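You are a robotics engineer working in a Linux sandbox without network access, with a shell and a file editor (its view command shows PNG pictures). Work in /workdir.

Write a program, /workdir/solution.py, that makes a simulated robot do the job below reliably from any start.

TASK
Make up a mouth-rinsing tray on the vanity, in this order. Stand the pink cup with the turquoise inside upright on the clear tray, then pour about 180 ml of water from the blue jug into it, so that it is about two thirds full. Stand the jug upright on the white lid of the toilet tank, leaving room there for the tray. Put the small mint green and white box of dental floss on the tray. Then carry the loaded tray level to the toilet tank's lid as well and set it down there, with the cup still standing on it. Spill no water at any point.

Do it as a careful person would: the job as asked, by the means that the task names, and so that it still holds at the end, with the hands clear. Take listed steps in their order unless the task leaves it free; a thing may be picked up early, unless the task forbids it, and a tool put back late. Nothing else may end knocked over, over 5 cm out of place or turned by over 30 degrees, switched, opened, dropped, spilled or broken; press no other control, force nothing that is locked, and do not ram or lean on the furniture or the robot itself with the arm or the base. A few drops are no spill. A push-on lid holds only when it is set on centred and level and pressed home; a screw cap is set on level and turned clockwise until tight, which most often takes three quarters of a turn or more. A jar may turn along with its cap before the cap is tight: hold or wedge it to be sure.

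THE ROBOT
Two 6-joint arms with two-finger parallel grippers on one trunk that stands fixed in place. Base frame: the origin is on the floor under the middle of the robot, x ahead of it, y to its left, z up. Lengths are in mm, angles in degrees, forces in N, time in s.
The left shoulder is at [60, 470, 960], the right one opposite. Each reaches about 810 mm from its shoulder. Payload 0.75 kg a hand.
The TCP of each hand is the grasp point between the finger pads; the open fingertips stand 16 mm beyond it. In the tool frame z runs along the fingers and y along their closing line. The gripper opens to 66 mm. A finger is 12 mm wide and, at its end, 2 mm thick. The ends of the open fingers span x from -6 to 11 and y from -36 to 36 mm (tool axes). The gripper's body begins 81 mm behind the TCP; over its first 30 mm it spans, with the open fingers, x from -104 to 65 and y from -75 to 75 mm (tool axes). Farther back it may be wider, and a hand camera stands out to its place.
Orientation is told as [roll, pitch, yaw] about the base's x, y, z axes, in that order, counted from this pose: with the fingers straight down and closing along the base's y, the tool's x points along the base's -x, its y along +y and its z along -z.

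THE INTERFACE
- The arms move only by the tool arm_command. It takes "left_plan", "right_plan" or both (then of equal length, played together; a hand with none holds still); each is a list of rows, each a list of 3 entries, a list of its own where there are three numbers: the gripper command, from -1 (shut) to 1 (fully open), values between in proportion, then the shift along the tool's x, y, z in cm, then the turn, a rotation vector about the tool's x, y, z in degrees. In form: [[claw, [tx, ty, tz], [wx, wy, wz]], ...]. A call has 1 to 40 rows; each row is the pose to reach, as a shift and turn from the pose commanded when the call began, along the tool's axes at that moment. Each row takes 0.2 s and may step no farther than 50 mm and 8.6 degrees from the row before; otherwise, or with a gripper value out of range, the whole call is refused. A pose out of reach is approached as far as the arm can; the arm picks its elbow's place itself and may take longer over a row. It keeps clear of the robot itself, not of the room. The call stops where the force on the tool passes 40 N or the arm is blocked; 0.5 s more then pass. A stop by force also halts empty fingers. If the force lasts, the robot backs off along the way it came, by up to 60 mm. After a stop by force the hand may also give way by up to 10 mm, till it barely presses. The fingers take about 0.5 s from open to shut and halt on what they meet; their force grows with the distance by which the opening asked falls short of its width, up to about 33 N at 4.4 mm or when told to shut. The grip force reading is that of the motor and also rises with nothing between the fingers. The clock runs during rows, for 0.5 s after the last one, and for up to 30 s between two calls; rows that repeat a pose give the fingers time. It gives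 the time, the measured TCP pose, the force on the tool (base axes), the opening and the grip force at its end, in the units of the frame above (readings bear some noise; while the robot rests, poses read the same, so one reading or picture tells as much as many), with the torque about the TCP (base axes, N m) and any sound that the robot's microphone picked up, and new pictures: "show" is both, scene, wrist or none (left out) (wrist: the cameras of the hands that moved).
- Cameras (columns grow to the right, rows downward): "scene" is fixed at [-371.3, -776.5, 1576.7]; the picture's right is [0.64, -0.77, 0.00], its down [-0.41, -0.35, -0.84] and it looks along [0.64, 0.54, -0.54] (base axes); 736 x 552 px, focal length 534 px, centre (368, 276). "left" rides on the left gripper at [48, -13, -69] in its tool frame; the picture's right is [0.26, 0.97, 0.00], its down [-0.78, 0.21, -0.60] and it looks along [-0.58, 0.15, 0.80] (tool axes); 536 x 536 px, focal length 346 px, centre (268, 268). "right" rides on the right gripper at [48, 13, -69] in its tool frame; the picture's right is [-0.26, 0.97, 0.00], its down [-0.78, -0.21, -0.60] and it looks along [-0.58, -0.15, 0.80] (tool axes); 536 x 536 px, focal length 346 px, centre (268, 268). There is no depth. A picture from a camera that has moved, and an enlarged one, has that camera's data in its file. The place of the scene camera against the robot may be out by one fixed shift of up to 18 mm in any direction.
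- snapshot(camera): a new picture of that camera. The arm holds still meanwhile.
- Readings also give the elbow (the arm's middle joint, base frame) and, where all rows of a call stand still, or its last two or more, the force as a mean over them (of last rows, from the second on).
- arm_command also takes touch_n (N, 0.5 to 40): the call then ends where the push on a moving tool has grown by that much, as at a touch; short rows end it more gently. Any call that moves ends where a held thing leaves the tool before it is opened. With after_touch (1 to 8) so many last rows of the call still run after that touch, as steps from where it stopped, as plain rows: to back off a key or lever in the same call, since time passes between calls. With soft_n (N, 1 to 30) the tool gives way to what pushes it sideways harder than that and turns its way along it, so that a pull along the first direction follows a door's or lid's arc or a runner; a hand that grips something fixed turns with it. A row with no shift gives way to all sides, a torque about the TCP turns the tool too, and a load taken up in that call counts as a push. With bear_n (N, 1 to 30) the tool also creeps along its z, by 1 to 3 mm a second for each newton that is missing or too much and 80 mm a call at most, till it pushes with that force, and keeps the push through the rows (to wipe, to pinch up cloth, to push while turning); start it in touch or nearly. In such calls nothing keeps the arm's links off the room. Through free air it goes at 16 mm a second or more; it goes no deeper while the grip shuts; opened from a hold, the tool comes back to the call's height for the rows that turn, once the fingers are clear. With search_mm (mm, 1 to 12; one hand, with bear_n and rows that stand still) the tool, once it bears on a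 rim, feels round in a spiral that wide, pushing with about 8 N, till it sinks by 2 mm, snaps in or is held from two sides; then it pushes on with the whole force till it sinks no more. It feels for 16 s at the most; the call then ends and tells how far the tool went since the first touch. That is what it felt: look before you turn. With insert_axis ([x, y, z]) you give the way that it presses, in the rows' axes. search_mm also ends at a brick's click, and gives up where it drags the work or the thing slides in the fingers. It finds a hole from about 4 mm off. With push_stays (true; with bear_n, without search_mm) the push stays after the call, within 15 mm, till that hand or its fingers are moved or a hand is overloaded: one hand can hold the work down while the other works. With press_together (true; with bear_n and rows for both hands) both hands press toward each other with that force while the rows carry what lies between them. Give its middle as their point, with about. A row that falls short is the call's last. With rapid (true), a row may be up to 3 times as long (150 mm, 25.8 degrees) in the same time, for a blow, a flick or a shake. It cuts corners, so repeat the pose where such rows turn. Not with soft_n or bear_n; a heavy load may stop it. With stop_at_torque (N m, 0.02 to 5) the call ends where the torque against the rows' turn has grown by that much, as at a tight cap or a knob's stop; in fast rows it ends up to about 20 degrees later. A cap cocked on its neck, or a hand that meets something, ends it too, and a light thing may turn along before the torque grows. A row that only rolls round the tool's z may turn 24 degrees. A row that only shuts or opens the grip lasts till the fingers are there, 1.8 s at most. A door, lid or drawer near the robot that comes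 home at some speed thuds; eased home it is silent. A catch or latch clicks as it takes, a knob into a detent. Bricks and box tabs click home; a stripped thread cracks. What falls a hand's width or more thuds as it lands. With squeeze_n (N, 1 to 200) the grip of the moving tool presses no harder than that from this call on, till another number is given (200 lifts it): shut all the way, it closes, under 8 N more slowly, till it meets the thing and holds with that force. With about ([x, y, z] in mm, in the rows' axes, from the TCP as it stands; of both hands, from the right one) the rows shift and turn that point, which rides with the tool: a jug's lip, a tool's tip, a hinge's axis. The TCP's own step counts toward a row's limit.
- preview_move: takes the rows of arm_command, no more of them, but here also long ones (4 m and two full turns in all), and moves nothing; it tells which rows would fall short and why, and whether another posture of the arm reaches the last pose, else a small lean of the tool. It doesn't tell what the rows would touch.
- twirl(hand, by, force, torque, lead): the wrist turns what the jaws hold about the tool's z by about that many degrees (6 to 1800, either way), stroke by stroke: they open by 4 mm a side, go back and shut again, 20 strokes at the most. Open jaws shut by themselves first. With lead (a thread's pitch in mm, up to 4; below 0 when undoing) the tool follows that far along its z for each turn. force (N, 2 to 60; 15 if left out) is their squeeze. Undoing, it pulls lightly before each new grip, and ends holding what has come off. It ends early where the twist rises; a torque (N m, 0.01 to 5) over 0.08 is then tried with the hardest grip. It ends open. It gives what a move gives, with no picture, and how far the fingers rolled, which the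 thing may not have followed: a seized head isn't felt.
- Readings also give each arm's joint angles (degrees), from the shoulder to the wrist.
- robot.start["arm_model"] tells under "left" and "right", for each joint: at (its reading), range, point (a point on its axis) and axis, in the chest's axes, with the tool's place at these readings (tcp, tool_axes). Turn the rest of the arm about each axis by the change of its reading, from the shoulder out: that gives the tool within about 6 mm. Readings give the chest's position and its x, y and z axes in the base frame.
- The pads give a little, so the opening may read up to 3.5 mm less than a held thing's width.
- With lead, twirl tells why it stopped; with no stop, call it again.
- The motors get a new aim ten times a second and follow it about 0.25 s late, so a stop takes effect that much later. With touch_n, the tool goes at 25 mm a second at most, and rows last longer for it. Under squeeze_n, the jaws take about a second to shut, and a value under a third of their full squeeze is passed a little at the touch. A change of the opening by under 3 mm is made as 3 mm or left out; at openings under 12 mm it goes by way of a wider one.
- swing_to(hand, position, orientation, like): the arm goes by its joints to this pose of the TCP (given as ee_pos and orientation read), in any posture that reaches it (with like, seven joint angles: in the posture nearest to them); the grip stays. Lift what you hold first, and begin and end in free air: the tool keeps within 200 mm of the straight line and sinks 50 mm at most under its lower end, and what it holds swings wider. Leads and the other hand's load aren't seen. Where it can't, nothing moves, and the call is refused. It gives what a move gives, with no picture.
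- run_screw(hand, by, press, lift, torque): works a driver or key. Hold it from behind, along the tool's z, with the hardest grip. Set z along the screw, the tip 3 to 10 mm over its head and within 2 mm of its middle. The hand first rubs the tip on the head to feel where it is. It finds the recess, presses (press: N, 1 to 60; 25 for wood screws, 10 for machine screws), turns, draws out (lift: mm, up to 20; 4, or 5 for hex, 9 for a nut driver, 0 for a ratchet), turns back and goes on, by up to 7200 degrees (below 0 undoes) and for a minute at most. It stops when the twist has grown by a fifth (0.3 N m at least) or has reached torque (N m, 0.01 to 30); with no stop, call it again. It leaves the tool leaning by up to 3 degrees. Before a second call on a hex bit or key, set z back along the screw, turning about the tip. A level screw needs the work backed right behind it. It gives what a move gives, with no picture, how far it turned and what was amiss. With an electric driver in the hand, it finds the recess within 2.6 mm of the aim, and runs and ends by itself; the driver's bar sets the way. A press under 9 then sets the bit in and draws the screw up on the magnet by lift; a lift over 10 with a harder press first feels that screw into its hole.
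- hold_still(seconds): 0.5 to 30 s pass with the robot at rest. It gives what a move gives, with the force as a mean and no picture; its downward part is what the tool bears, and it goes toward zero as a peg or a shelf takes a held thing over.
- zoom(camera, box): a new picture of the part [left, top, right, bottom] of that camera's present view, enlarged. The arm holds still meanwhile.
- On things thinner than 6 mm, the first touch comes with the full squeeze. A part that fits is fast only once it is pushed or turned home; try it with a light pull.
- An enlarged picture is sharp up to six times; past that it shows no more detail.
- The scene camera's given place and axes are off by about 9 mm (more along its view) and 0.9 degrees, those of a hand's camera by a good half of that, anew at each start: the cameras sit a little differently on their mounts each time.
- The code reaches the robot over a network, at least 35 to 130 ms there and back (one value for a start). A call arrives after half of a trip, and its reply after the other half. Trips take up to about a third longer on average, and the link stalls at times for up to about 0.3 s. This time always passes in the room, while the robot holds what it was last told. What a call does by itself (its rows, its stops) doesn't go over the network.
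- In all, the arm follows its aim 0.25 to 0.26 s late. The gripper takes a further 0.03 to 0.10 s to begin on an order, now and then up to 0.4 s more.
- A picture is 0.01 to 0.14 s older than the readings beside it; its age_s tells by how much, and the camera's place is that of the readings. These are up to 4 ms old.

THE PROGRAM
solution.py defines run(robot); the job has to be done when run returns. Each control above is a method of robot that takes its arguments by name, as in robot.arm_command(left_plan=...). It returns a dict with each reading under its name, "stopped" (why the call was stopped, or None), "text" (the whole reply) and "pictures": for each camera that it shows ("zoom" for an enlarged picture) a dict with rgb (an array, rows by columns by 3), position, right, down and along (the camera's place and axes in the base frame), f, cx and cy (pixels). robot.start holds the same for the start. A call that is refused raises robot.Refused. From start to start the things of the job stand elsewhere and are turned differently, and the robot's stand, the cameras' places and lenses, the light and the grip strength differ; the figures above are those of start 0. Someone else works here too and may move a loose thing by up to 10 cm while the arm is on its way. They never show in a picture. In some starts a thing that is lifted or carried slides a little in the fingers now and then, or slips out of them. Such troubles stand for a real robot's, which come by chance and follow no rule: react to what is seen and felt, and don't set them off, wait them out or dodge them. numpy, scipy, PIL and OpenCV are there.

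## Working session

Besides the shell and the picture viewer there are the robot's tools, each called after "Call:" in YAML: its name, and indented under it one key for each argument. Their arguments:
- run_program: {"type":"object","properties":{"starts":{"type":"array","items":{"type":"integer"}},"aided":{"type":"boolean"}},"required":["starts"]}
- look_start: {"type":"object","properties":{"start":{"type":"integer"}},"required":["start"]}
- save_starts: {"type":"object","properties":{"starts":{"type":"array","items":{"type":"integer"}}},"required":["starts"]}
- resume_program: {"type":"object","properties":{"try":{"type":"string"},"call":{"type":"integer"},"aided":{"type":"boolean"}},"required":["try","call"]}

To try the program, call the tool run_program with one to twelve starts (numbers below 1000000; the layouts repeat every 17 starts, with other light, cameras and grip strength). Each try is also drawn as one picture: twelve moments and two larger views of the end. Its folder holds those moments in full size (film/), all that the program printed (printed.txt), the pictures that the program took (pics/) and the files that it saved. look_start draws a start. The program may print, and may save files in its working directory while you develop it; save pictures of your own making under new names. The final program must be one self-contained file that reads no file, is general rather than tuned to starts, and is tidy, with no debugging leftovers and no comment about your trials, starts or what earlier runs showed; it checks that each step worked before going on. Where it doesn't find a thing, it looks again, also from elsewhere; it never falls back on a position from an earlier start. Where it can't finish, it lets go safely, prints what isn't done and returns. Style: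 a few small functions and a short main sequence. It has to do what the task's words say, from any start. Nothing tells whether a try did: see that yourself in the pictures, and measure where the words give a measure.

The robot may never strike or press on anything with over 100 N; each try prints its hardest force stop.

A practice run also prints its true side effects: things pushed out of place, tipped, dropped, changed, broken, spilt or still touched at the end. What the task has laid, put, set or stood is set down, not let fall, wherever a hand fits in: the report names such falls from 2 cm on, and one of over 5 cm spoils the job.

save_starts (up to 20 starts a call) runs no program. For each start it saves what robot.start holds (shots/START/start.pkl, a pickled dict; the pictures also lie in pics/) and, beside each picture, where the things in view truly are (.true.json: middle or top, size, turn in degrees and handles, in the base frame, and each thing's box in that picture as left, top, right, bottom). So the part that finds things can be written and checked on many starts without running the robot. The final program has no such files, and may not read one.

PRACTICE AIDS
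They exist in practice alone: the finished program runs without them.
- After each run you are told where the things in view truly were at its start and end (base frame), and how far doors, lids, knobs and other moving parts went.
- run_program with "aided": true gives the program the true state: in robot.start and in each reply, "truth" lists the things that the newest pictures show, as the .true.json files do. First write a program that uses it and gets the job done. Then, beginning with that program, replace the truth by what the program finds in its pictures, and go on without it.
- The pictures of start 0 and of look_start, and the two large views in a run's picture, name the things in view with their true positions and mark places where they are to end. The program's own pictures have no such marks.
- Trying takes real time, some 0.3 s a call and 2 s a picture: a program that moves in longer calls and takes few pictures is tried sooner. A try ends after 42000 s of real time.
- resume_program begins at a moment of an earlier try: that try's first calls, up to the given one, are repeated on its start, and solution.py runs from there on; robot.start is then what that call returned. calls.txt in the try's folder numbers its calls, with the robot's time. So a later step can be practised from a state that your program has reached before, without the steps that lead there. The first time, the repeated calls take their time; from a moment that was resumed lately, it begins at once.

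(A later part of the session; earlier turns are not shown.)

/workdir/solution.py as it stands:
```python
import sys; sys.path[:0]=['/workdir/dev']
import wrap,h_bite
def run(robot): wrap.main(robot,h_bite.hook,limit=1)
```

```bash
cd /workdir && sed -n 1000,1491p dev/final.py
```

```text
@dataclass
class Hold:
    """A load in a hand."""
    load: Load
    grip: np.ndarray        # the hand's pose in the load's frame
    origin: np.ndarray      # where the load was taken from
    parts: dict             # the poses, in the load's frame, of all that is carried


CUP_LOAD = Load("cup", rim_grips(CUP, 35, 6, (0, 15, 30), 20), 26, 20, (0.8, 12), CUP.points)
JUG_LOAD = Load("jug", rim_grips(JUG, 49.5, 19, (25, 30, 35), 10), 36, 200, (1.5, 14),
                np.vstack([JUG.points, ring(JUG.foot, -15)[::4], HANDLE[::3] + 8 * X]),
                ("handle",), slide=12, lift=hoist)
FAR_JUG_LOAD = replace(JUG_LOAD, lift=elbow_lift)
FLOSS_LOAD = Load("floss", [spun(90) @ grip for grip in wall_grips(32 * Z, 0, (0, 15, 30, 45), 0)],
                  40, 15, (12, 24), slab(*FLOSS_SIZE[:2], 4, 0, FLOSS_SIZE[2])[::2])
TRAY_LOAD = Load("tray", [spun(around) @ grip for around in (90, 270) for along in (-6, 0, 6)
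                          for grip in wall_grips(np.array([50, along, 26]), 10, (10, 15, 25, 35), 0)],
                 18, 200, (0.8, 8), grid(*TRAY_SIZE), ("cup", "floss"), deeper=6, slide=-2)


def comfort(arm, room, load, grip, route):
    """The least that is to spare with the load along a route: degrees of a joint, or mm from other things."""
    hands, carried = route @ grip, (load.name, *load.along)
    if abs(np.diff(arm.joints_for(hands), axis=0)).max() > 180:
        return -np.inf
    return min(arm.leeway(hands).min(),
               room.clearance(np.vstack([hand_points(pose, load.opening / 2) for pose in hands]), carried),
               room.clearance(np.vstack([apply(p, load.points) for p in route if tilt(p) < 5]), (*carried, "tank")),
               room.clearance(np.vstack([apply(p, load.points) for p in route]), (*carried, "tank", "cup")))


def in_steps(poses):
    return np.array([poses[0]] + [p for a, b in zip(poses, poses[1:]) for p in line(a, b, 25, 8)])


def open_grips(arm, room, load):
    """The grips that the hand can get to on the standing load, each with the route of its lift."""
    start = room.at[load.name]
    poses = start @ np.array(load.grips)
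    for k in np.flatnonzero(np.minimum(arm.leeway(poses), arm.leeway(backed(poses, STANDOFF))) > 0):
        points = [hand_points(backed(poses[k], by), opening) for by, opening in
                  ((0, load.opening), (25, load.opening), (STANDOFF, OPEN))]
        if room.clearance(np.vstack(points), [load.name]) > 2:
            yield load.grips[k], [start, *load.lift(arm, start, load.grips[k], 5)]


def carried_pose(arm):
    return arm.goal_pose() @ inverse(arm.hold.grip)


def plan(arm, room, load, ways):
    """The most comfortable grip and route, or None. ways(start, grip) gives the routes to choose from.

    Steep grips are preferred, and routes that do not end with the arm stretched.
    """
    def merit(spare):
        return np.where(spare > (-4 if arm.hold else 0), np.minimum(spare, 16) + liking, -np.inf)

    starts = [(arm.hold.grip, [carried_pose(arm)])] if arm.hold else open_grips(arm, room, load)
    options = [(grip, np.array([*rise, *route])) for grip, rise in starts for route in ways(rise[-1], grip)]
    if not options:
        return None
    hands = np.array([route @ grip for grip, route in options])
    strain = np.maximum(STRETCHED + 4 - arm.joints_for(hands[:, -1])[:, 2], 0)
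    liking = 0.3 * np.array([tilt(grip) for grip, _ in options]) - 0.4 * strain
    leeways = arm.leeway(np.vstack(hands)).reshape(len(options), -1)
    hopes, best, best_merit = merit(leeways.min(1)), None, -np.inf
    for k in np.argsort(-hopes - leeways[:, -1] / 10):
        grip, route = options[k]
        if hopes[k] > best_merit + 1 and merit(comfort(arm, room, load, grip, route))[k] > best_merit + 1:
            if (value := merit(comfort(arm, room, load, grip, in_steps(route)))[k]) > best_merit:
                best, best_merit = options[k], value
    return best


def route_for(arm, room, ways):
    if found := plan(arm, room, arm.hold.load, ways):
        return found[1]
    raise Trouble(f"no way to carry the {arm.hold.load.name}")


def ways_to(ends, rises=(50, 135)):
    """Routes that go up, across at one height above the vanity, and down to one of the ends."""
    return lambda start, grip: ([upright(start, VANITY_TOP + rise), upright(end, VANITY_TOP + rise), end]
                                for rise in rises for end in ends)


def holds(arm):
    return arm.hold.load.widths[0] < arm.width() < arm.hold.load.widths[1]


def carry(arm, *poses, step=15):
    """Take the load along straight lines through the poses."""
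    arm.move(*(np.array(poses) @ arm.hold.grip), step=step, swing=step / 5)
    arm.learn()
    if not holds(arm):
        raise Trouble(f"the {arm.hold.load.name} is not in the fingers")


def approach(arm, room, load, grip):
    """Bring the fingertips right up to a thing, looking twice whether it is still in its place. Returns its pose."""
    mark = "cup" if load.name == "tray" else load.name        # from close by the tray is told by the cup on it
    travel(arm, room, backed(room.at[load.name] @ grip, STANDOFF))
    arm.learn()
    seen = sight(mark, [arm.look()], room.at[mark], 20)
    if seen is not None and apart(seen, room.at[mark]) < 12:
        start, top = seen @ inverse(room.at[mark]) @ room.at[load.name], load.points[:, 2].max() + 3
        arm.grip(load.opening)
        arm.move(backed(start @ grip, (hand_points(grip, load.opening)[:, 2].min() - top) / grip[2, 2]), step=12)
        arm.learn()
        if is_there(mark, arm.look(), seen):
            return start
    raise Trouble(f"the {load.name} is not where it was seen")


def take(arm, room, load, ways):
    """Grip a thing so that one of the ways is open to it, and lift it. Does nothing if it is held already."""
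    if arm.hold:
        return
    park(room.other(arm), room)
    if not (found := plan(arm, room, load, ways)):
        raise Trouble(f"no way to take the {load.name}")
    grip, start = found[0], approach(arm, room, load, found[0])
    arm.move(start @ grip, step=8)
    arm.settle()
    if load.deeper:
        arm.grip(load.widths[1])
        arm.move(backed(start @ grip, -load.deeper), step=4)
        grip = inverse(start) @ arm.pose()
    arm.grip(0, load.squeeze)
    back = inverse(room.at[load.name])
    arm.hold = Hold(load, grip, start, {name: back @ room.at.pop(name) for name in (load.name, *load.along)})
    lift(arm, room)


def lift(arm, room):
    """Lift the load a little, make sure that it has come along, and lift on."""
    hold, grip = arm.hold, arm.hold.grip
    first, *rest = hold.load.lift(arm, hold.origin, grip, 30)
    carry(arm, first, step=8)
    if hold.load.name == "jug":     # its rim may catch on the fingertips, so that the opening alone does not tell
        check_grip(arm, room, JUG)
        park(room.other(arm), room)
        hold.grip = grip            # the arm keeps to the way that it has the strength for
    if rest:
        carry(arm, *rest)


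def draw_back(arm, opening):
    arm.grip(opening)
    arm.move(backed(arm.goal_pose(), STANDOFF), step=12)
    arm.grip(OPEN)


def release(arm, room):
    """Open the fingers, draw them back and note where the load was left."""
    hold, arm.hold = arm.hold, None
    left_at = arm.pose() @ inverse(hold.grip)
    base = VANITY_TOP if left_at[2, 3] > VANITY_TOP - 30 else TANK_TOP
    for name, part in hold.parts.items():
        room.at[name] = upright(left_at, base) @ part
    draw_back(arm, hold.load.opening)


def put(arm, room, route):
    """Carry the load along a route, lower it at the end until it stands, and let go."""
    carry(arm, *route[1:-1])
    for height in np.minimum((24, 13), route[-2][2, 3] - route[-1][2, 3]):
        carry(arm, raised(route[-1], height), step=8)
    for depth in range(-6, 40, 4):
        arm.move(raised(route[-1], -depth) @ arm.hold.grip, step=6)
        if arm.miss()[2] > 7:
            arm.relax()
            return release(arm, room)
    raise Trouble(f"nothing to stand the {arm.hold.load.name} on")


def refit(arm, view, vessel):
    """Correct the grip by where a view shows a vessel that the arm carries. Tells whether it did."""
    hand, part, paint = arm.pose(), arm.hold.parts[vessel.name], vessel_paint(view, vessel)
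    believed = hand @ inverse(arm.hold.grip) @ part
    swings = [frame(), *(frame(rotation=turn(by * way)) for way in (X, Y) for by in (-15, -7, 7, 15))]
    fits = [fit_outline(view, paint, vessel.parts, raised(hand @ swing @ inverse(hand) @ believed, -slide), LOOSE)
            for swing in swings for slide in (0, 14, 28, 42)]
    pose, _, share = max(fits, key=lambda fit: fit[2])
    if share < 0.55:
        return False
    arm.hold.grip = part @ inverse(frame(pose[:3, 3], axes(pose[:3, 2], believed[:3, 0]))) @ hand
    if arm.hold.grip[2, 3] > arm.hold.load.grips[0][2, 3] + arm.hold.load.slide:
        raise Trouble(f"the {arm.hold.load.name} has slid to the fingers' ends")
    return True


def check_grip(arm, room, vessel):
    """Look with the other hand at how a carried vessel hangs, and correct the grip by it."""
    for elevations in ((20, 35, 45), (10, 55)):
        points = apply(carried_pose(arm) @ arm.hold.parts[vessel.name], vessel.points)
        if any(refit(arm, view, vessel) for view in survey(room.other(arm), room, points, 1, elevations, (260, 320))):
            return
    raise Trouble(f"the carried {vessel.name} is not to be seen")


# ---------------------------------------------------------------- pouring

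DOSE = 180.0        # ml
HEAD = 6.2          # how far the jug is tipped beyond brimming while the water runs


def pouring(cup, towards, lip, angle):
    """The pose of the jug, tipped by angle towards a bearing over the point of its rim at bearing lip.

    As it tips, the lip comes over the cup's middle, as low as the jug's wall allows.
    """
    ahead, slope = np.interp(angle, (0, 20, 35), (-52, -20, 5)), np.radians(np.clip(85 - angle, 8, 50))
    height = (CUP.rim + 5) * np.tan(slope) + 5 / np.cos(slope) + np.interp(angle, (0, 35), (26, 0))
    place = cup[:3, 3] + ahead * heading(towards) + (CUP.height + height) * Z
    return frame(place, turn(towards * Z) @ turn(angle * Y)) @ frame([-JUG.top, 0, -JUG.height]) @ spun(-lip)


def pour_ways(room):
    """Routes of the jug to the cup and through the pour, with the hand across from the lip and the handle aside."""
    steepest = brim_angle(room.water["jug"] + room.water["cup"] - DOSE) + HEAD + 2
    tips = [np.array([pouring(room.at["cup"], towards, 0, angle) for angle in (0, 20, 40, 58, steepest)])
            for towards in range(-180, 180, 15)]

    def ways(start, grip):
        for lip in bearing(grip[:3, 3]) + np.array([160, 180, 200]):
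            if abs(wrapped(lip)) > 45:
                for poses, rise in itertools.product(tips @ spun(-lip), (60, 140)):
                    yield [upright(start, VANITY_TOP + rise), upright(poses[0], VANITY_TOP + rise), *poses]
    return ways


def watch_pour(room, towards, lip):
    """Bring the left camera to where it sees jug and cup, out of the pour's way, and find the cup from there."""
    left, right, cup = room.left, room.right, room.at["cup"]
    jugs = [pouring(cup, towards, lip, angle) for angle in (0, 20, 45, 60, 80)]
    room.reserved = np.vstack([arm_points(right, jug @ right.hold.grip) for jug in jugs]
                              + [apply(jug, JUG_LOAD.points) for jug in jugs])
    points = np.vstack([apply(cup, CUP.points), apply(jugs[2], JUG.points)])
    sides = towards + np.array([-90, -75, -60, -45, 45, 60, 75, 90])
    views = survey(left, room, points, 1, (42, 50), (270, 320), sides)
    room.reserved = np.zeros((0, 3))
    seen = sight("cup", views, cup, 20)
    if seen is None or apart(seen, cup) > 15:
        raise Trouble("the cup is not where it was seen")
    room.note("cup", seen)


def pour(room, towards, lip):
    """Pour what the cup lacks in one brisk go: a weak stream would cling to the jug and run down its wall."""
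    def jug(angle):
        return pouring(room.at["cup"], towards, lip, angle)

    def tip(*angles):
        carry(right, *map(jug, angles), step=12)

    right, lack = room.right, DOSE - room.water["cup"]
    first, last = brim_angle(room.water["jug"]), brim_angle(room.water["jug"] - lack) + HEAD
    angles = np.unique([0, 10, 20, *(first - np.array([24, 18, 12, 6]))])
    try:
        for stage in (angles[:1], angles[1:-3], angles[-3:-1], angles[-1:], angles[-1:]):
            tip(*stage)
            view = room.left.look()
            if not (refit(right, view, JUG) and is_there("cup", view, room.at["cup"])):
                raise Trouble("the jug's lip is not to be seen over the cup")
        tip(angles[-1])
        right.settle(1.0)
        rows = [first, first + 7, *np.linspace(first + 9, last, round(lack / 17)), *np.arange(last - 8, first - 14, -8)]
        room.water["cup"] = None
        right.follow([right.joints_for(jug(angle) @ right.hold.grip) for angle in rows])
    finally:
        if holds(right):
            tip(*angles[angles < tilt(carried_pose(right)) + 1][::-1])


# ---------------------------------------------------------------- the steps of the job

def stands_on(room, name, base, half):
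    """Whether a thing was last seen standing within half (x, y) of the middle of another."""
    return name in room.at and base in room.at and (abs((inverse(room.at[base]) @ room.at[name])[:2, 3]) < half).all()


def tray_places(room, places, turns):
    """Poses on the tray's floor, in a frame with y away from the wall that the right hand will take."""
    tray = room.at["tray"]
    tray = tray if tray[:3, 1] @ (tray[:3, 3] - room.right.shoulder) > 0 else tray @ spun(180)
    return [tray @ frame([x, y, TRAY_FLOOR]) @ spun(angle) for x, y in places for angle in turns]


def tank_places(room, xs, y, turns):
    return [room.at["tank"] @ frame([x, y, 0]) @ spun(angle) for x in xs for angle in turns]


def find_tray(room):
    """Look for the tray and, if it has moved, for what it bore."""
    before, borne = room.at["tray"], [name for name in ("cup", "floss") if stands_on(room, name, "tray", (100, 52))]
    find(room.right, room, "tray")
    if apart(before, room.at["tray"]) > 8:
        for name in borne:
            find(room.right, room, name)


def set_on_tray(room, load, places):
    """Stand a thing on the tray with the left hand. places() tells where, by the tray's newest pose."""
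    take(room.left, room, load, ways_to(places()))
    find_tray(room)
    park(room.right, room)
    put(room.left, room, route_for(room.left, room, ways_to(places())))
    find(room.left, room, load.name)


def stand_cup(room):
    set_on_tray(room, CUP_LOAD, lambda: tray_places(room, [(35, 7)], range(0, 360, 20)))
    find_tray(room)


def add_floss(room):
    set_on_tray(room, FLOSS_LOAD, lambda: tray_places(room, [(-62, 0)], (90, 270, 70, 110, 250, 290)))


def ways_to_tank(room):
    """Routes of the jug to the far end of the tank's lid. They slope down, as the arm reaches farther when low."""
    ways = ways_to(tank_places(room, (-10, -30), -160, range(0, 360, 15)), (60, 125))
    return lambda start, grip: ([up, shifted(over, -110 * X), raised(end, 50), end]
                                for up, over, end in ways(start, grip))


def serving_ways(room):
    """The ways to pour, for those grips that can also stand the jug on the tank afterwards."""
    pours, stows = pour_ways(room), ways_to_tank(room)

    def ways(start, grip):
        ends = np.array([route[-1] for route in stows(start, grip)])
        return pours(start, grip) if room.right.leeway(ends @ grip).max() > 3 else []
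    return ways


def ways_across(arm, ends):
    """Routes to one of the ends, just over the vanity, on which the shoulder need not rise."""
    def ways(start, grip):
        for end in ends:
            first, last = arm.joints_for(np.array([start, *elbow_lift(arm, end, grip)]) @ grip)
            if last[1] > first[1] - 0.3 and abs(last - first).max() < 60:
                yield [*(arm.pose_at(q) @ inverse(grip) for q in np.linspace(first, last, 12)[1:]), end]
    return ways


def is_handy(room, spot):
    """Whether the right hand could take the jug for the pour if it stood at this spot."""
    here = room.at["jug"]
    room.note("jug", spot)
    is_free = room.clearance(apply(spot, JUG_LOAD.points), ("jug", "handle", "tank")) > 12
    found = is_free and plan(room.right, room, JUG_LOAD, serving_ways(room))
    room.note("jug", here)
    return bool(found)


def fetch_jug(room):
    """Stand the jug by the vanity's right edge, within the right hand's reach."""
    for x in range(-230, -139, 15):
        spot = frame(apply(room.at["tank"], [x, 446, VANITY_TOP - TANK_TOP]), room.at["jug"][:3, :3])
        ends = [spot @ spun(angle) for angle in range(-40, 41, 20) if is_handy(room, spot @ spun(angle))]
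        for arm in (room.left, room.right):
            if plan(arm, room, FAR_JUG_LOAD, ways_across(arm, ends)):
                take(arm, room, FAR_JUG_LOAD, ways_across(arm, ends))
                return put(arm, room, route_for(arm, room, ways_across(arm, ends)))
    raise Trouble("no way to take the jug")


def fill_cup(room):
    right = room.right
    if not right.hold:
        room.water["jug"] = water_in(find(right, room, "jug"), JUG, room.at["jug"])
        if room.water["jug"] is None:
            raise Trouble("no water is to be seen in the jug")
        if not plan(right, room, JUG_LOAD, serving_ways(room)):
            return fetch_jug(room)
        take(right, room, JUG_LOAD, serving_ways(room))
        check_grip(right, room, JUG)
    park(room.left, room)
    route = route_for(right, room, pour_ways(room))
    carry(right, *route[1:4])
    towards = bearing(route[-1][:, 2])
    lip, before = towards - bearing(route[3][:, 0]), room.water["cup"]
    watch_pour(room, towards, lip)
    pour(room, towards, lip)
    gauge_cup(room)
    room.water["jug"] -= room.water["cup"] - before


def gauge_cup(room):
    water = water_in([room.left.look()], CUP, room.at["cup"])
    if water is None:
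        water = water_in(find(room.left, room, "cup"), CUP, room.at["cup"])
    if water is None:
        raise Trouble("no water is to be seen in the cup")
    room.water["cup"] = water


def stow_jug(room):
    take(room.right, room, JUG_LOAD, ways_to_tank(room))
    check_grip(room.right, room, JUG)
    park(room.left, room)
    put(room.right, room, route_for(room.right, room, ways_to_tank(room)))
    find(room.right, room, "jug")


def carry_tray(room):
    left, right = room.left, room.right
    ways = ways_to(tank_places(room, (-10, -28), 50, (90, 270)), (35,))
    find(right, room, "cup")
    find_tray(room)
    if undone(room)[0][0] is not carry_tray:
        return
    take(right, room, TRAY_LOAD, ways)
    for _ in range(2):
        check_grip(right, room, CUP)
        carry(right, upright(carried_pose(right), VANITY_TOP + 35), step=6)
    park(left, room)
    put(right, room, route_for(right, room, ways))
    for name in ("cup", "floss"):
        find(right, room, name)


STEPS = [       # each step, what is amiss while it is not done, and how that is told
    (get_bearings, "the arms are not calibrated", lambda room: room.calibrated),
    (look_around, "the things are not all found", lambda room: not room.unseen),
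    (stand_cup, "the cup is not on the tray", lambda room: stands_on(room, "cup", "tray", (60, 22))),
    (fill_cup, "the cup is not filled", lambda room: (room.water["cup"] or 0) > DOSE - 25),
    (stow_jug, "the jug is not on the tank", lambda room: stands_on(room, "jug", "tank", (60, 200))),
    (add_floss, "the floss is not on the tray", lambda room: stands_on(room, "floss", "tray", (88, 42))),
    (carry_tray, "the tray is not on the tank", lambda room: stands_on(room, "tray", "tank", (50, 150))),
]


def undone(room):
    return [(step, lack) for step, lack, is_done in STEPS if not is_done(room)]


def let_go(arm, room):
    """Stand what the hand still holds where it was taken from, and leave the hand open."""
    if arm.hold and holds(arm):
        here, origin = carried_pose(arm), arm.hold.origin
        is_far = np.linalg.norm(here[:3, 3] - origin[:3, 3]) > 45
        plans = (plan(arm, room, arm.hold.load, ways_to([origin @ spun(angle)])) for angle in (0, -30, 30, -60, 60))
        found = is_far and next(filter(None, plans), None)
        top = max(here[2, 3], origin[2, 3] + 110 * is_far)
        put(arm, room, found[1] if found else [here, upright(here, top), upright(origin, top), origin])
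    elif arm.hold:
        release(arm, room)
    elif arm.opening < OPEN:
        draw_back(arm, min(arm.width() + 16, OPEN))


def recover(room):
    """After a trouble: empty the hands, and look anew at the things."""
    room.reserved = np.zeros((0, 3))
    for arm in (room.right, room.left):
        let_go(arm, room)
    if room.left.heard_fall or room.right.heard_fall:
        raise Trouble("something has fallen")
    if not room.unseen:
        for name in ("tray", "cup", "floss", "jug"):
            find(room.left if name in ("cup", "floss") and room.at[name][1, 3] > -150 else room.right, room, name)
        if room.water["cup"] is None:
            gauge_cup(room)


def attempt(robot, action, *arguments):
    """Do an action and tell whether it went through."""
    try:
        action(*arguments)
    except (Trouble, robot.Refused) as trouble:
        print(f"Trouble: {trouble}")
        return False
    return True


def run(robot):
    room = Room(robot)
    for _ in range(len(STEPS) + 8):
        if not undone(room) or not any(attempt(robot, step, room) for step in (undone(room)[0][0], recover, recover)):
            break
    for arm in (room.left, room.right):
        attempt(robot, let_go, arm, room)
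        attempt(robot, park, arm, room)
    lacks = [lack for _, lack in undone(room)]
    print(f"Not done: {'; '.join(lacks)}." if lacks else f"Done, with {room.water['cup']:.0f} ml in the cup.")
```

```bash
cd /workdir && cat dev/study7.py; echo ------; cat dev/study5.py; echo ------; cat dev/t_early.py; echo -----; cat dev/wrap.py; nproc
```

```text
import sys; sys.path[:0]=['/workdir/dev']
from study5 import *
import lib
from t_tau import grav
def desc(arm,room,load,f):
    g,r=f; Q=arm.joints_for(r@g)
    S=[grav(arm,q)[0]+4.4e-3*np.hypot(*(p[:2,3]-arm.shoulder[:2])) for q,p in zip(Q,r)]
    return f"{arm.side} t{max(tilt(p) for p in r[:14]):.0f} p{180-tilt(g):.0f} at{bearing((r[0]@g)[:3,3]-r[0][:3,3]):.0f} c{comfort(arm,room,load,g,in_steps(r)):.0f} q{Q[0][1:3]} S "+' '.join(f'{s:.1f}' for s in (S[:2]+S[5:6]+S[15:] if len(S)>15 else S))
def one(i):
    room=mk(i); left,right=room.left,room.right; out=[str(i)]; t=time.time()
    s,f=tell(left,room,CUP_LOAD,ways_to(tray_places(room,[(35,7)],range(0,360,20))),'cup'); room.note('cup',f[1][-1])
    f=plan(right,room,JUG_LOAD,serving_ways(room))
    if not f:
        def take(arm,room,load,ways):
            f=plan(arm,room,load,ways); out.append('FETCH '+desc(arm,room,load,f)); arm.hold=Hold(load,f[0],0,{}); arm.goal=arm.joints_for(f[1][1]@f[0])
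        def put(arm,room,route): arm.hold=None; room.note('jug',route[-1]); out.append(f"to {route[-1][:2,3]} hb {bearing(route[-1][:,0]):.0f}")
        lib.take,lib.put=take,put
        try: lib.fetch_jug(room)
        except Trouble as e: return ' | '.join(out+[str(e)])
        f=plan(right,room,JUG_LOAD,serving_ways(room))
    out.append(desc(right,room,JUG_LOAD,f))
    right.hold=Hold(JUG_LOAD,f[0],0,{}); right.goal=right.joints_for(f[1][18]@f[0]); del room.at['jug'],room.at['handle']
    s,f=tell(right,room,JUG_LOAD,ways_to_tank(room),'stow'); out.append(s+(f" q{right.joints_for(f[1][-1]@f[0])[1:3]}" if f else ''))
    return ' | '.join(out)+f' t{time.time()-t:.0f}'
if __name__=='__main__':
    from multiprocessing import Pool
    for r in Pool(2).imap(one,map(int,sys.argv[1:]) if sys.argv[1:] else range(17)): print(r)
------
import sys; sys.path[:0]=['/workdir/dev']
from drv import *
import types,itertools,dataclasses
np.set_printoptions(linewidth=220,suppress=True,precision=0)
END=dataclasses.replace(FLOSS_LOAD,grips=list(wall_grips(32*Z,0,(0,15,30,45),0)),opening=58)
def mk(i):
    st=pickle.load(open(f'/workdir/shots/{i}/start.pkl','rb'))
    room=Room(types.SimpleNamespace(start=st)); T=alltruth(i)
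    for n in('tray','floss','jug','cup'): room.note(n,T[n])
    room.note('tank',frame(T['tank'][:3,3])); room.water['jug']=330
    return room
def tell(arm,room,load,ways,tag=''):
    t=time.time(); f=plan(arm,room,load,ways)
    if not f: return f'{tag} NONE',None
    g,r=f
    return f"{tag} p{180-tilt(g):.0f} c{comfort(arm,room,load,g,in_steps(r)):.0f} t{time.time()-t:.0f}",f
def one(i):
    room=mk(i); left,right=room.left,room.right; out=[str(i)]
    s,f=tell(left,room,CUP_LOAD,ways_to(tray_places(room,[(35,7)],range(0,360,20))),'cup'); out.append(s); room.note('cup',f[1][-1])
    pw,tw=pour_ways(room),ways_to_tank(room)
    def ways(start,grip):
        stows=[route[-1]@grip for route in tw(start,grip)]
        return pw(start,grip) if right.leeway(np.array(stows)).max()>3 else []
    s,f=tell(right,room,JUG_LOAD,ways,'jug'); out.append(s)
    if f:
        right.hold=Hold(JUG_LOAD,f[0],0,{}); right.goal=right.joints_for(f[1][3]@f[0]); del room.at['jug'],room.at['handle']
        s,f=tell(right,room,JUG_LOAD,tw,'stow'); out.append(s); right.hold=None
    room.note('jug',f[1][-1] if f else tank_places(room,(-10,),-160,(90,))[0])
    s,f=tell(left,room,FLOSS_LOAD,ways_to(tray_places(room,[(-62,0)],(90,270,70,110,250,290))),'floss'); out.append(s); room.note('floss',f[1][-1])
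    s,f=tell(right,room,TRAY_LOAD,ways_to(tank_places(room,(-10,-28),50,(90,270)),(35,)),f'tray'); out.append(s+('' if not f else f" {(inverse(room.at['tank'])@f[1][-1])[0,3]:.0f} {bearing(f[1][-1][:,0]):.0f} g{f[0][:2,3]} lee {right.leeway(f[1]@f[0])} hb {bearing(room.at['jug'][:,0]):.0f}"))
    return ' | '.join(out)
if __name__=='__main__':
    from multiprocessing import Pool
    for r in Pool(2).imap(one,range(17)): print(r)
------
import sys; sys.path[:0]=['/workdir/dev']
from study5 import *
import lib
lib.print=lambda *a:None
class Fake:
    def arm_command(s,**k): return dict(stopped=None,text='')
def early(room,arm,load,f):
    g,r=f; other=room.other(arm); keep=dict(room.at)
    for a in(arm,other): a.robot=Fake()
    other.goal=other.joints_for(frame([300,-430*other.sign,1080],DOWN))
    arm.hold=Hold(load,g,0,{'jug':frame()}); arm.goal=arm.joints_for(r[1]@g); del room.at['jug'],room.at['handle']
    P=apply(r[1],JUG.points); other.look=lambda:round(in_sight(other,other.goal_pose(),P,arm_points(arm,arm.goal_pose())),2)
    out=[]
    for e in((20,35,45),(10,55)):
        try: out.append(survey(other,room,P,1,e,(260,320))); park(other,room)
        except Trouble as t: out.append(str(t))
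    s=str(np.array(out[0]+out[1])*100)
    if load is JUG_LOAD:
        arm.goal=arm.joints_for(r[15]@g)
        for piv in (0,4,12):
            d=g[:3,1]*np.sign(np.cross(g[:3,2],-Z)@g[:3,1]); arm.hold.grip=frame(g[:3,3],turn(piv*d)@g[:3,:3]); arm.goal=arm.joints_for(r[15]@g)
            p=plan(arm,room,load,pour_ways(room))
            if piv==12: s+=' BACK '+str([a for a in (0,-30,30,-60,60) if plan(arm,room,load,ways_to([r[0]@spun(a)]))])
            if not p:
                R=[np.array([carried_pose(arm),*w]) for w in pour_ways(room)(carried_pose(arm),arm.hold.grip)]; w=max(R,key=lambda w:arm.leeway(w[2:]@arm.hold.grip).min())
                s+=f' NOPOUR {arm.leeway(w@arm.hold.grip)} {arm.joints_for(w[1]@arm.hold.grip)}'; continue
            s+=f" | pour tw{bearing(p[1][-1][:,2]):.0f} q{arm.joints_for(p[1][-1]@p[0])[1:3]} c{comfort(arm,room,load,p[0],in_steps(p[1])):.0f}"
            arm.goal=arm.joints_for(p[1][3]@p[0]); p=plan(arm,room,load,ways_to_tank(room))
            s+=f" stow c{comfort(arm,room,load,p[0],in_steps(p[1])):.0f} q{arm.joints_for(p[1]@p[0])[:,2].min():.0f}" if p else ' NOSTOW'
    arm.hold=None; room.at=keep
    return s
def one(i):
    room=mk(i); room.water['jug']=355; left,right=room.left,room.right; out=[str(i)]
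    s,f=tell(left,room,CUP_LOAD,ways_to(tray_places(room,[(35,7)],range(0,360,20))),'cup'); room.note('cup',f[1][-1])
    f=plan(right,room,JUG_LOAD,serving_ways(room))
    if not f:
        def take(arm,room,load,ways):
            f=plan(arm,room,load,ways); out.append('FETCH '+early(room,arm,load,f)); arm.hold=Hold(load,f[0],0,{}); arm.goal=arm.joints_for(f[1][1]@f[0])
        def put(arm,room,route): arm.hold=None; room.note('jug',route[-1])
        lib.take,lib.put=take,put
        lib.fetch_jug(room)
        f=plan(right,room,JUG_LOAD,serving_ways(room))
    return ' '.join(out+[early(room,right,JUG_LOAD,f)])
if __name__=='__main__':
    from multiprocessing import Pool
    for r in Pool(2).imap(one,map(int,sys.argv[1:]) if sys.argv[1:] else range(17)): print(r)
-----
import sys,os,glob,pickle,time,traceback,builtins
sys.path[:0]=['/workdir','/workdir/dev']
import importlib.util,shutil
from rec import *
NAMES={'cup':'rinsing cup','jug':'bath jug','tray':'clear tray','floss':'dental floss box','tank':'toilet tank lid'}
def main(robot,hook=None,limit=1):
    fails=[0]
    shutil.copy('/workdir/lib.py','lib.py'); sys.path.insert(0,os.getcwd())
    import lib
    rb=Rec(robot); out=open('notes.txt','w',buffering=1); t0=time.time()
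    def say(*a,**k): builtins.print(f"[{rb.n()} {rb.last['clock']:.0f}s]",*a,file=out)
    lib.print=say
    start=int(os.getcwd().split('start')[-1].split('_')[0])
    def true_pose(name):
        for n,k,r in rb.log[::-1][:8]:
            for t in r.get('truth',[]):
                if t['name']==NAMES[name] and ('centre' in t or name=='tank'):
                    c=np.array([*t['centre'][:2],t['foot_top_z'][0]]) if 'centre' in t else np.array(t['top'])
                    if name=='jug': c=c-21*lib.heading(t['yaw'])
                    return c,t['yaw'],t.get('tilt')
    note=lib.Room.note
    def noted(room,name,pose):
        note(room,name,pose); t=true_pose(name)
        say('note',name,pose[:3,3],round(lib.bearing(pose[:,0])),'' if t is None else f"err {pose[:3,3]-t[0]} yaw {lib.wrapped(lib.bearing(pose[:,0])-t[1]+90*(name=='tank')*-1,360 if name=='jug' else 180):.0f} tilt {t[2]}")
    lib.Room.note=noted
    attempt=lib.attempt; rooms=[]
    def tried(robot_,action,*a):
        room=a[-1]
        if len(a)==1:
            for x in(room.left,room.right): x.robot=None
            pickle.dump(room,open(f"/workdir/dev/state/ck_{start}_{rb.last['clock']:.1f}.pkl",'wb'))
            for x in(room.left,room.right): x.robot=rb
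        rb.extra['errors']=[room.left.errors,room.right.errors]
        say('STEP',action.__name__,f'real {time.time()-t0:.0f}s')
        ok=attempt(robot_,action,*a)
        fails[0]+=not ok
        if fails[0]>=limit: raise SystemError('dev limit')
        return ok
    lib.attempt=tried
    if robot.start['clock']>0:
        room=pickle.load(open(min(glob.glob(f"/workdir/dev/state/ck_{start}_*.pkl"),key=lambda f:abs(float(f.split('_')[-1][:-4])-robot.start['clock'])),'rb'))
        for x in(room.left,room.right): x.robot=rb
        R=lib.Room; lib.Room=lambda r:(setattr(lib,'Room',R),room)[1]
    if hook: hook(lib,rb,say)
    try: lib.run(rb)
    except Exception: say(traceback.format_exc()); raise
    finally:
        rb.save(); out.close(); L=open('notes.txt').read().splitlines(); print('\n'.join(l for l in L if 'Trouble' in l or 'one' in l.split(']')[-1][:9]))
2
```

```bash
cd /workdir && (time timeout 500 python3 dev/study7.py) 2>&1 | tail -25
```

```text
0 | right t0 p35 at150 c11 q[41.86 66.45] S 11.2 11.4 10.4 9.9 9.9 8.5 8.7 8.7 9.1 9.5 10.0 | stow p35 c11 t0 q[41.61 79.55] t6
1 | right t0 p25 at-89 c9 q[42.78 61.28] S 11.1 11.3 10.2 9.6 9.6 8.7 8.8 8.8 9.1 9.5 9.9 | stow p25 c11 t0 q[41.18 76.58] t6
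2 | right t0 p25 at150 c12 q[41.34 63.95] S 11.0 11.2 10.4 9.7 9.7 10.2 10.3 9.3 8.5 8.3 8.3 | stow p25 c12 t0 q[41.78 75.43] t9
3 | right t0 p25 at-89 c9 q[42.78 61.28] S 11.1 11.3 10.2 9.6 9.6 7.7 7.9 7.9 8.2 8.7 9.1 | stow p25 c11 t0 q[41.18 76.58] t6
4 | right t0 p35 at145 c9 q[44.05 62.36] S 11.4 11.6 10.6 9.9 9.8 10.7 10.8 10.2 9.9 9.9 10.0 | stow p35 c11 t0 q[39.51 83.66] t5
5 | right t0 p25 at-89 c9 q[42.78 61.28] S 11.1 11.3 10.2 9.6 9.6 8.7 8.8 8.8 9.1 9.5 9.9 | stow p25 c11 t0 q[41.18 76.58] t5
6 | right t0 p25 at-89 c9 q[42.78 61.28] S 11.1 11.3 10.2 9.6 9.6 8.7 8.8 8.8 9.1 9.5 9.9 | stow p25 c11 t0 q[41.18 76.58] t6
7 | right t0 p35 at-74 c4 q[47.73 55.41] S 11.7 11.8 10.5 9.7 9.6 9.1 9.3 9.4 9.8 10.2 10.5 | stow p35 c11 t0 q[39.06 84.54] t4
8 | right t0 p25 at146 c10 q[38.   70.04] S 10.7 10.8 10.1 9.8 9.8 8.6 8.7 8.8 9.3 9.7 10.2 | stow p25 c11 t0 q[41.96 75.1 ] t8
9 | right t0 p25 at-89 c9 q[42.78 61.28] S 11.1 11.3 10.2 9.6 9.6 8.7 8.8 8.8 9.1 9.5 9.9 | stow p25 c11 t0 q[41.18 76.58] t5
10 | right t0 p30 at158 c10 q[38.   71.67] S 10.7 10.9 10.1 9.9 9.9 10.0 10.1 9.3 8.7 8.6 8.6 | stow p30 c11 t0 q[40.87 78.94] t8
11 | right t0 p35 at-74 c4 q[47.73 55.41] S 11.7 11.8 10.5 9.7 9.6 9.1 9.3 9.4 9.8 10.2 10.5 | stow p35 c11 t0 q[39.06 84.54] t4
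12 | FETCH left t3 p35 at59 c7 q[47.53 55.79] S 11.7 11.8 11.8 11.8 11.8 11.8 11.7 11.7 11.7 11.7 11.7 11.7 11.7 11.6 | to [496.   3.] hb 140 | right t0 p30 at171 c11 q[41.6  65.06] S 11.1 11.2 10.4 9.8 9.7 9.0 9.2 9.4 9.9 10.3 10.6 | stow p30 c11 t0 q[47.52 66.02] t12
13 | right t0 p35 at-74 c5 q[47.66 55.56] S 11.7 11.8 10.5 9.7 9.6 9.2 9.3 9.3 9.5 9.8 10.1 | stow p35 c11 t0 q[48.1  66.84] t3
14 | FETCH left t1 p25 at165 c14 q[40.2  66.04] S 10.8 10.9 10.9 10.9 10.9 11.0 11.0 11.0 11.0 11.0 11.0 11.1 11.1 11.0 | to [491.   3.] hb 114 | right t0 p30 at165 c11 q[40.61 66.89] S 11.0 11.2 10.3 9.8 9.8 9.2 9.4 9.6 10.0 10.4 10.8 | stow p30 c11 t0 q[40.26 80.1 ] t26
15 | FETCH left t0 p35 at70 c14 q[40.44 69.09] S 11.1 11.2 11.3 11.3 11.3 11.4 11.4 11.5 11.5 11.5 11.6 11.6 11.6 11.5 | to [541.   3.] hb -94 | right t0 p35 at155 c6 q[46.93 56.92] S 11.7 11.8 10.8 9.7 9.6 10.6 10.6 10.5 10.5 10.7 10.9 | stow p35 c11 t0 q[46.33 70.32] t10
16 | right t0 p35 at-74 c4 q[47.73 55.41] S 11.7 11.8 10.5 9.7 9.6 9.1 9.3 9.4 9.8 10.2 10.5 | stow p35 c11 t0 q[39.06 84.54] t4

real	1m6.118s
user	2m4.860s
sys	0m2.075s
```

```bash
cd /workdir && (time timeout 500 python3 dev/study5.py) 2>&1 | tail -25; python3 -m pyflakes dev/final.py 2>&1 | head
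```

```text
0 | cup p7 c10 t2 | jug p35 c11 t2 | stow p35 c15 t0 | floss p0 c11 t0 | tray p14 c7 t0 -28 -90 g[ -6. -50.] lee [25. 31. 30. 29. 20.] hb -135
1 | cup p7 c10 t2 | jug p25 c9 t3 | stow p25 c10 t0 | floss p0 c14 t0 | tray p14 c7 t0 -28 -90 g[ -6. -50.] lee [25. 31. 30. 29. 20.] hb 120
2 | cup p7 c10 t2 | jug p25 c12 t5 | stow p25 c13 t0 | floss p0 c12 t0 | tray p14 c3 t0 -28 90 g[ 6. 50.] lee [20. 26. 25. 29. 20.] hb 30
3 | cup p7 c10 t2 | jug p25 c9 t3 | stow p25 c10 t0 | floss p0 c11 t0 | tray p14 c7 t0 -28 90 g[ 6. 50.] lee [20. 27. 26. 29. 20.] hb 120
4 | cup p7 c10 t3 | jug p35 c9 t2 | stow p35 c12 t0 | floss p0 c15 t0 | tray p14 c7 t0 -28 -90 g[ -6. -50.] lee [31. 36. 35. 28. 18.] hb 60
5 | cup p7 c10 t2 | jug p25 c9 t3 | stow p25 c10 t0 | floss p0 c15 t0 | tray p14 c7 t0 -28 -90 g[ -6. -50.] lee [25. 31. 30. 29. 20.] hb 120
6 | cup p7 c10 t2 | jug p25 c9 t3 | stow p25 c10 t0 | floss p0 c15 t0 | tray p14 c7 t0 -28 -90 g[ -6. -50.] lee [25. 31. 30. 29. 20.] hb 120
7 | cup p7 c10 t3 | jug p35 c4 t1 | stow p35 c4 t0 | floss p0 c15 t0 | tray p14 c7 t0 -28 -90 g[ -6. -50.] lee [31. 36. 35. 28. 18.] hb 105
8 | cup p7 c10 t2 | jug p25 c10 t6 | stow p25 c19 t0 | floss p0 c15 t0 | tray p14 c7 t0 -28 -90 g[ -6. -50.] lee [25. 31. 30. 29. 20.] hb 60
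9 | cup p7 c10 t2 | jug p25 c9 t3 | stow p25 c10 t0 | floss p0 c15 t0 | tray p14 c7 t0 -28 -90 g[ -6. -50.] lee [25. 31. 30. 29. 20.] hb 120
10 | cup p7 c10 t1 | jug p30 c10 t6 | stow p30 c10 t0 | floss p15 c15 t0 | tray p14 c7 t0 -28 -90 g[ -6. -50.] lee [22. 28. 27. 29. 20.] hb 45
11 | cup p7 c10 t3 | jug p35 c4 t1 | stow p35 c4 t0 | floss p0 c15 t0 | tray p14 c7 t0 -28 -90 g[ -6. -50.] lee [31. 36. 35. 28. 18.] hb 105
12 | cup p7 c10 t4 | jug NONE | floss p0 c15 t0 | tray p14 c7 t0 -28 90 g[ 6. 50.] lee [30. 35. 35. 10.  8.] hb 90
13 | cup p7 c10 t1 | jug p35 c5 t1 | stow p35 c5 t0 | floss p0 c15 t0 | tray p14 c7 t0 -28 -90 g[ -6. -50.] lee [28. 34. 33. 15. 10.] hb 120
14 | cup p7 c10 t3 | jug NONE | floss p0 c15 t0 | tray p14 c7 t0 -28 -90 g[ -6. -50.] lee [31. 36. 35. 28. 18.] hb 90
15 | cup p7 c10 t2 | jug NONE | floss p0 c15 t0 | tray p14 c7 t0 -28 -90 g[ -6. -50.] lee [28. 31. 31. 10.  8.] hb 90
16 | cup p7 c10 t3 | jug p35 c4 t1 | stow p35 c4 t0 | floss p30 c12 t0 | tray p14 c7 t0 -28 -90 g[ -6. -50.] lee [31. 36. 35. 28. 18.] hb 105

real	0m42.164s
user	1m19.742s
sys	0m0.952s
python3.13: No module named pyflakes
```

```bash
cd /workdir && python3 - <<'P'
import ast,re,collections
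src=open('dev/final.py').read(); t=ast.parse(src)
names=collections.Counter(re.findall(r'[A-Za-z_]\w*',src))
defs=[n.name for n in ast.walk(t) if isinstance(n,(ast.FunctionDef,ast.ClassDef))]
defs+=[x.id for n in t.body if isinstance(n,ast.Assign) for tt in n.targets for x in ast.walk(tt) if isinstance(x,ast.Name)]
defs+=[a.asname or a.name for n in t.body if isinstance(n,(ast.Import,ast.ImportFrom)) for a in n.names]
print('unused',[d for d in defs if names[d]<2])
for f in ast.walk(t):
    if isinstance(f,ast.FunctionDef):
        st={x.id for x in ast.walk(f) if isinstance(x,ast.Name) and isinstance(x.ctx,ast.Store)}
        ld={x.id for x in ast.walk(f) if isinstance(x,ast.Name) and isinstance(x.ctx,ast.Load)}
        if st-ld-{'_'}: print(f.name,st-ld-{'_'})
import builtins
allstore={x.id for x in ast.walk(t) if isinstance(x,ast.Name) and isinstance(x.ctx,ast.Store)}|set(defs)|{a.arg for x in ast.walk(t) if isinstance(x,ast.arguments) for a in x.args+x.kwonlyargs+[y for y in (x.vararg,x.kwarg) if y]}|set(dir(builtins))|{h.name for h in ast.walk(t) if isinstance(h,ast.ExceptHandler)}
print('undefined',{x.id for x in ast.walk(t) if isinstance(x,ast.Name)}-allstore)
P
grep -n "print(" dev/final.py; cp dev/final.py solution.py; cp dev/final.py dev/final_038.py; cp -r src dev/old/src_038
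```

```text
unused []
undefined set()
1477:        print(f"Trouble: {trouble}")
1491:    print(f"Not done: {'; '.join(lacks)}." if lacks else f"Done, with {room.water['cup']:.0f} ml in the cup.")
```

Call:
run_program:
  starts: [7001,7002,7003,7004]

```text
start 7001: the program ran to its end; ended at 767 s after 266 calls; force stops 0; side effects: none; picture: runs/038_start7001/film.png
truly, at the start (base frame, mm): rinsing cup middle [260.0, 140.0, 825.0], turned -90.0 degrees; clear tray top [330.0, 30.0, 783.0], turned 0.0 degrees; bath jug middle [516.0, 70.0, 843.0], turned 94.0 degrees; toilet tank lid top [676.0, -443.0, 720.0], turned -90.0 degrees; dental floss box middle [275.0, 263.0, 798.0], turned -180.0 degrees; clear tray middle [330.0, 30.0, 794.0], turned 0.0 degrees; floss box lid middle [275.0, 263.0, 822.0], turned to -0.0 degrees (shut 0.0, open 140.0); nail remover bottle cap middle [656.0, 31.0, 906.0], turned -90.0 degrees; argan oil bottle cap middle [666.0, -58.0, 941.0], turned -90.0 degrees; serum bottle cap middle [687.0, 28.0, 947.0], turned -90.0 degrees; tea tree oil bottle cap middle [670.0, -14.0, 924.0], turned -90.0 degrees; face wash tube middle [663.0, 92.0, 869.0], turned -98.0 degrees
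truly, at the end (base frame, mm): rinsing cup middle [652.0, -431.0, 769.0], turned -179.0 degrees; clear tray top [650.0, -393.0, 723.0], turned -90.0 degrees; bath jug middle [658.0, -583.0, 782.0], turned 68.0 degrees; toilet tank lid top [676.0, -443.0, 720.0], turned -90.0 degrees; dental floss box middle [649.0, -333.0, 742.0], turned 180.0 degrees; clear tray middle [650.0, -393.0, 734.0], turned -90.0 degrees
truly, parts that move: floss box lid turns from 0 (shut) to 140 (open) degrees: -0 at the start, -0 to -0 on the way, -0 at the end; body mist can button slides from 0 (shut) to 3 (open) mm: -0 at the start, -0 to -0 on the way, -0 at the end; basin cold tap turns from 0 (shut) to 80 (open) degrees: 0 at the start, 0 to 0 on the way, 0 at the end; soap dispenser pump slides from 0 (shut) to 14 (open) mm: -0 at the start, -0 to -0 on the way, -0 at the end; basin hot tap turns from 0 (shut) to 80 (open) degrees: 0 at the start, 0 to 0 on the way, 0 at the end; basin stopper slides from 0 (shut) to 10 (open) mm: 0 at the start, 0 to 0 on the way, 0 at the end; outlet test button slides from 0 (shut) to 2 (open) mm: -0 at the start, -0 to -0 on the way, -0 at the end; flush lever turns from 0 (shut) to 35 (open) degrees: -0 at the start, -0 to -0 on the way, -0 at the end
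Done, with 182 ml in the cup.

start 7002: the program ran to its end; ended at 933 s after 313 calls; force stops 0; side effects: none; picture: runs/038_start7002/film.png
truly, at the start (base frame, mm): rinsing cup middle [359.0, 142.0, 825.0], turned -86.0 degrees; clear tray top [380.0, 30.0, 783.0], turned 0.0 degrees; bath jug middle [567.0, 46.0, 843.0], turned -94.0 degrees; toilet tank lid top [726.0, -443.0, 720.0], turned -90.0 degrees; dental floss box middle [293.0, 311.0, 798.0], turned 27.0 degrees; clear tray middle [380.0, 30.0, 794.0], turned 0.0 degrees; floss box lid middle [293.0, 311.0, 822.0], turned to -0.0 degrees (shut 0.0, open 140.0); argan oil bottle cap middle [716.0, -58.0, 941.0], turned -90.0 degrees
truly, at the end (base frame, mm): rinsing cup middle [701.0, -430.0, 769.0], turned -175.0 degrees; clear tray top [702.0, -391.0, 723.0], turned -90.0 degrees; bath jug middle [697.0, -609.0, 782.0], turned -132.0 degrees; toilet tank lid top [726.0, -443.0, 720.0], turned -90.0 degrees; dental floss box middle [699.0, -330.0, 742.0], turned 2.0 degrees; clear tray middle [702.0, -391.0, 734.0], turned -90.0 degrees
truly, parts that move: floss box lid turns from 0 (shut) to 140 (open) degrees: -0 at the start, -0 to -0 on the way, -0 at the end; basin stopper slides from 0 (shut) to 10 (open) mm: 0 at the start, 0 to 0 on the way, 0 at the end; basin cold tap turns from 0 (shut) to 80 (open) degrees: 0 at the start, 0 to 0 on the way, 0 at the end; soap dispenser pump slides from 0 (shut) to 14 (open) mm: -0 at the start, -0 to -0 on the way, -0 at the end; body mist can button slides from 0 (shut) to 3 (open) mm: -0 at the start, -0 to -0 on the way, -0 at the end; pop-up drain rod slides from 0 (shut) to 30 (open) mm: -0 at the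 start, -0 to -0 on the way, -0 at the end; flush lever turns from 0 (shut) to 35 (open) degrees: -0 at the start, -0 to -0 on the way, -0 at the end; face wash tube flip lid turns from 0 (shut) to 150 (open) degrees: -0 at the start, -0 to -0 on the way, -0 at the end
Trouble: the tray is not where it was seen
Done, with 180 ml in the cup.

start 7003: the program ran to its end; ended at 716 s after 242 calls; force stops 0; side effects: none; picture: runs/038_start7003/film.png
truly, at the start (base frame, mm): rinsing cup middle [267.0, 216.0, 825.0], turned 76.0 degrees; clear tray top [330.0, 30.0, 783.0], turned 0.0 degrees; bath jug middle [500.0, 30.0, 843.0], turned 180.0 degrees; toilet tank lid top [676.0, -443.0, 720.0], turned -90.0 degrees; dental floss box middle [349.0, 117.0, 798.0], turned -148.0 degrees; clear tray middle [330.0, 30.0, 794.0], turned 0.0 degrees; floss box lid middle [349.0, 117.0, 822.0], turned to -0.0 degrees (shut 0.0, open 140.0); nail remover bottle cap middle [656.0, 31.0, 906.0], turned -90.0 degrees; tea tree oil bottle cap middle [670.0, -14.0, 924.0], turned -90.0 degrees; serum bottle cap middle [687.0, 28.0, 947.0], turned -90.0 degrees; argan oil bottle cap middle [666.0, -58.0, 941.0], turned -90.0 degrees
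truly, at the end (base frame, mm): rinsing cup middle [655.0, -429.0, 769.0], turned -35.0 degrees; clear tray top [652.0, -394.0, 723.0], turned -90.0 degrees; bath jug middle [646.0, -589.0, 782.0], turned 106.0 degrees; toilet tank lid top [676.0, -443.0, 720.0], turned -90.0 degrees; dental floss box middle [648.0, -332.0, 742.0], turned -179.0 degrees; clear tray middle [652.0, -394.0, 734.0], turned -90.0 degrees
truly, parts that move: floss box lid turns from 0 (shut) to 140 (open) degrees: -0 at the start, -0 to -0 on the way, -0 at the end; body mist can button slides from 0 (shut) to 3 (open) mm: -0 at the start, -0 to -0 on the way, -0 at the end; basin cold tap turns from 0 (shut) to 80 (open) degrees: 0 at the start, 0 to 0 on the way, 0 at the end; soap dispenser pump slides from 0 (shut) to 14 (open) mm: -0 at the start, -0 to -0 on the way, -0 at the end; pop-up drain rod slides from 0 (shut) to 30 (open) mm: -0 at the start, -0 to -0 on the way, -0 at the end; basin hot tap turns from 0 (shut) to 80 (open) degrees: 0 at the start, 0 to 0 on the way, 0 at the end; basin stopper slides from 0 (shut) to 10 (open) mm: 0 at the start, 0 to 0 on the way, 0 at the end; flush lever turns from 0 (shut) to 35 (open) degrees: -0 at the start, -0 to -0 on the way, -0 at the end
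Done, with 181 ml in the cup.

start 7004: the program ran to its end; ended at 810 s after 285 calls; force stops 0; side effects: none; picture: runs/038_start7004/film.png
truly, at the start (base frame, mm): rinsing cup middle [307.0, 90.0, 825.0], turned 170.0 degrees; clear tray top [330.0, -20.0, 783.0], turned 0.0 degrees; bath jug middle [512.0, -24.0, 843.0], turned -99.0 degrees; toilet tank lid top [676.0, -493.0, 720.0], turned -90.0 degrees; dental floss box middle [232.0, 314.0, 798.0], turned 46.0 degrees; clear tray middle [330.0, -20.0, 794.0], turned 0.0 degrees; floss box lid middle [232.0, 314.0, 822.0], turned to -0.0 degrees (shut 0.0, open 140.0); nail remover bottle cap middle [656.0, -19.0, 906.0], turned -90.0 degrees; serum bottle cap middle [687.0, -21.0, 947.0], turned -90.0 degrees; tea tree oil bottle cap middle [670.0, -64.0, 924.0], turned -90.0 degrees; argan oil bottle cap middle [666.0, -108.0, 941.0], turned -90.0 degrees; face wash tube middle [663.0, 42.0, 869.0], turned -98.0 degrees; nail remover bottle middle [656.0, -19.0, 847.0], turned -90.0 degrees; body mist can cap middle [726.0, 55.0, 1011.0], turned -110.0 degrees; body mist can button middle [726.0, 55.0, 1011.0], slid to -0.0 (shut 0.0, open 3.0); body mist can cap middle [728.0, 12.0, 1006.0], turned -110.0 degrees
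truly, at the end (base frame, mm): rinsing cup middle [670.0, -498.0, 769.0], turned 45.0 degrees; clear tray top [651.0, -446.0, 723.0], turned -89.0 degrees; bath jug middle [641.0, -663.0, 782.0], turned -161.0 degrees; toilet tank lid top [676.0, -493.0, 720.0], turned -90.0 degrees; dental floss box middle [645.0, -385.0, 742.0], turned -24.0 degrees; clear tray middle [651.0, -446.0, 734.0], turned -89.0 degrees
truly, parts that move: floss box lid turns from 0 (shut) to 140 (open) degrees: -0 at the start, -0 to -0 on the way, -0 at the end; body mist can button slides from 0 (shut) to 3 (open) mm: -0 at the start, -0 to -0 on the way, -0 at the end; soap dispenser pump slides from 0 (shut) to 14 (open) mm: -0 at the start, -0 to -0 on the way, -0 at the end; basin cold tap turns from 0 (shut) to 80 (open) degrees: 0 at the start, 0 to 0 on the way, 0 at the end; pop-up drain rod slides from 0 (shut) to 30 (open) mm: -0 at the start, -0 to -0 on the way, -0 at the end; basin stopper slides from 0 (shut) to 10 (open) mm: 0 at the start, 0 to 0 on the way, 0 at the end; flush lever turns from 0 (shut) to 35 (open) degrees: -0 at the start, -0 to -0 on the way, -0 at the end; right tip-out tray turns from 0 (shut) to 42 (open) degrees: -0 at the start, -0 to -0 on the way, -0 at the end
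Trouble: the right arm was stopped: stopped in row 7 (right hand): the held thing left the tool; the commanded pose is now the measured one
Done, with 170 ml in the cup.
```

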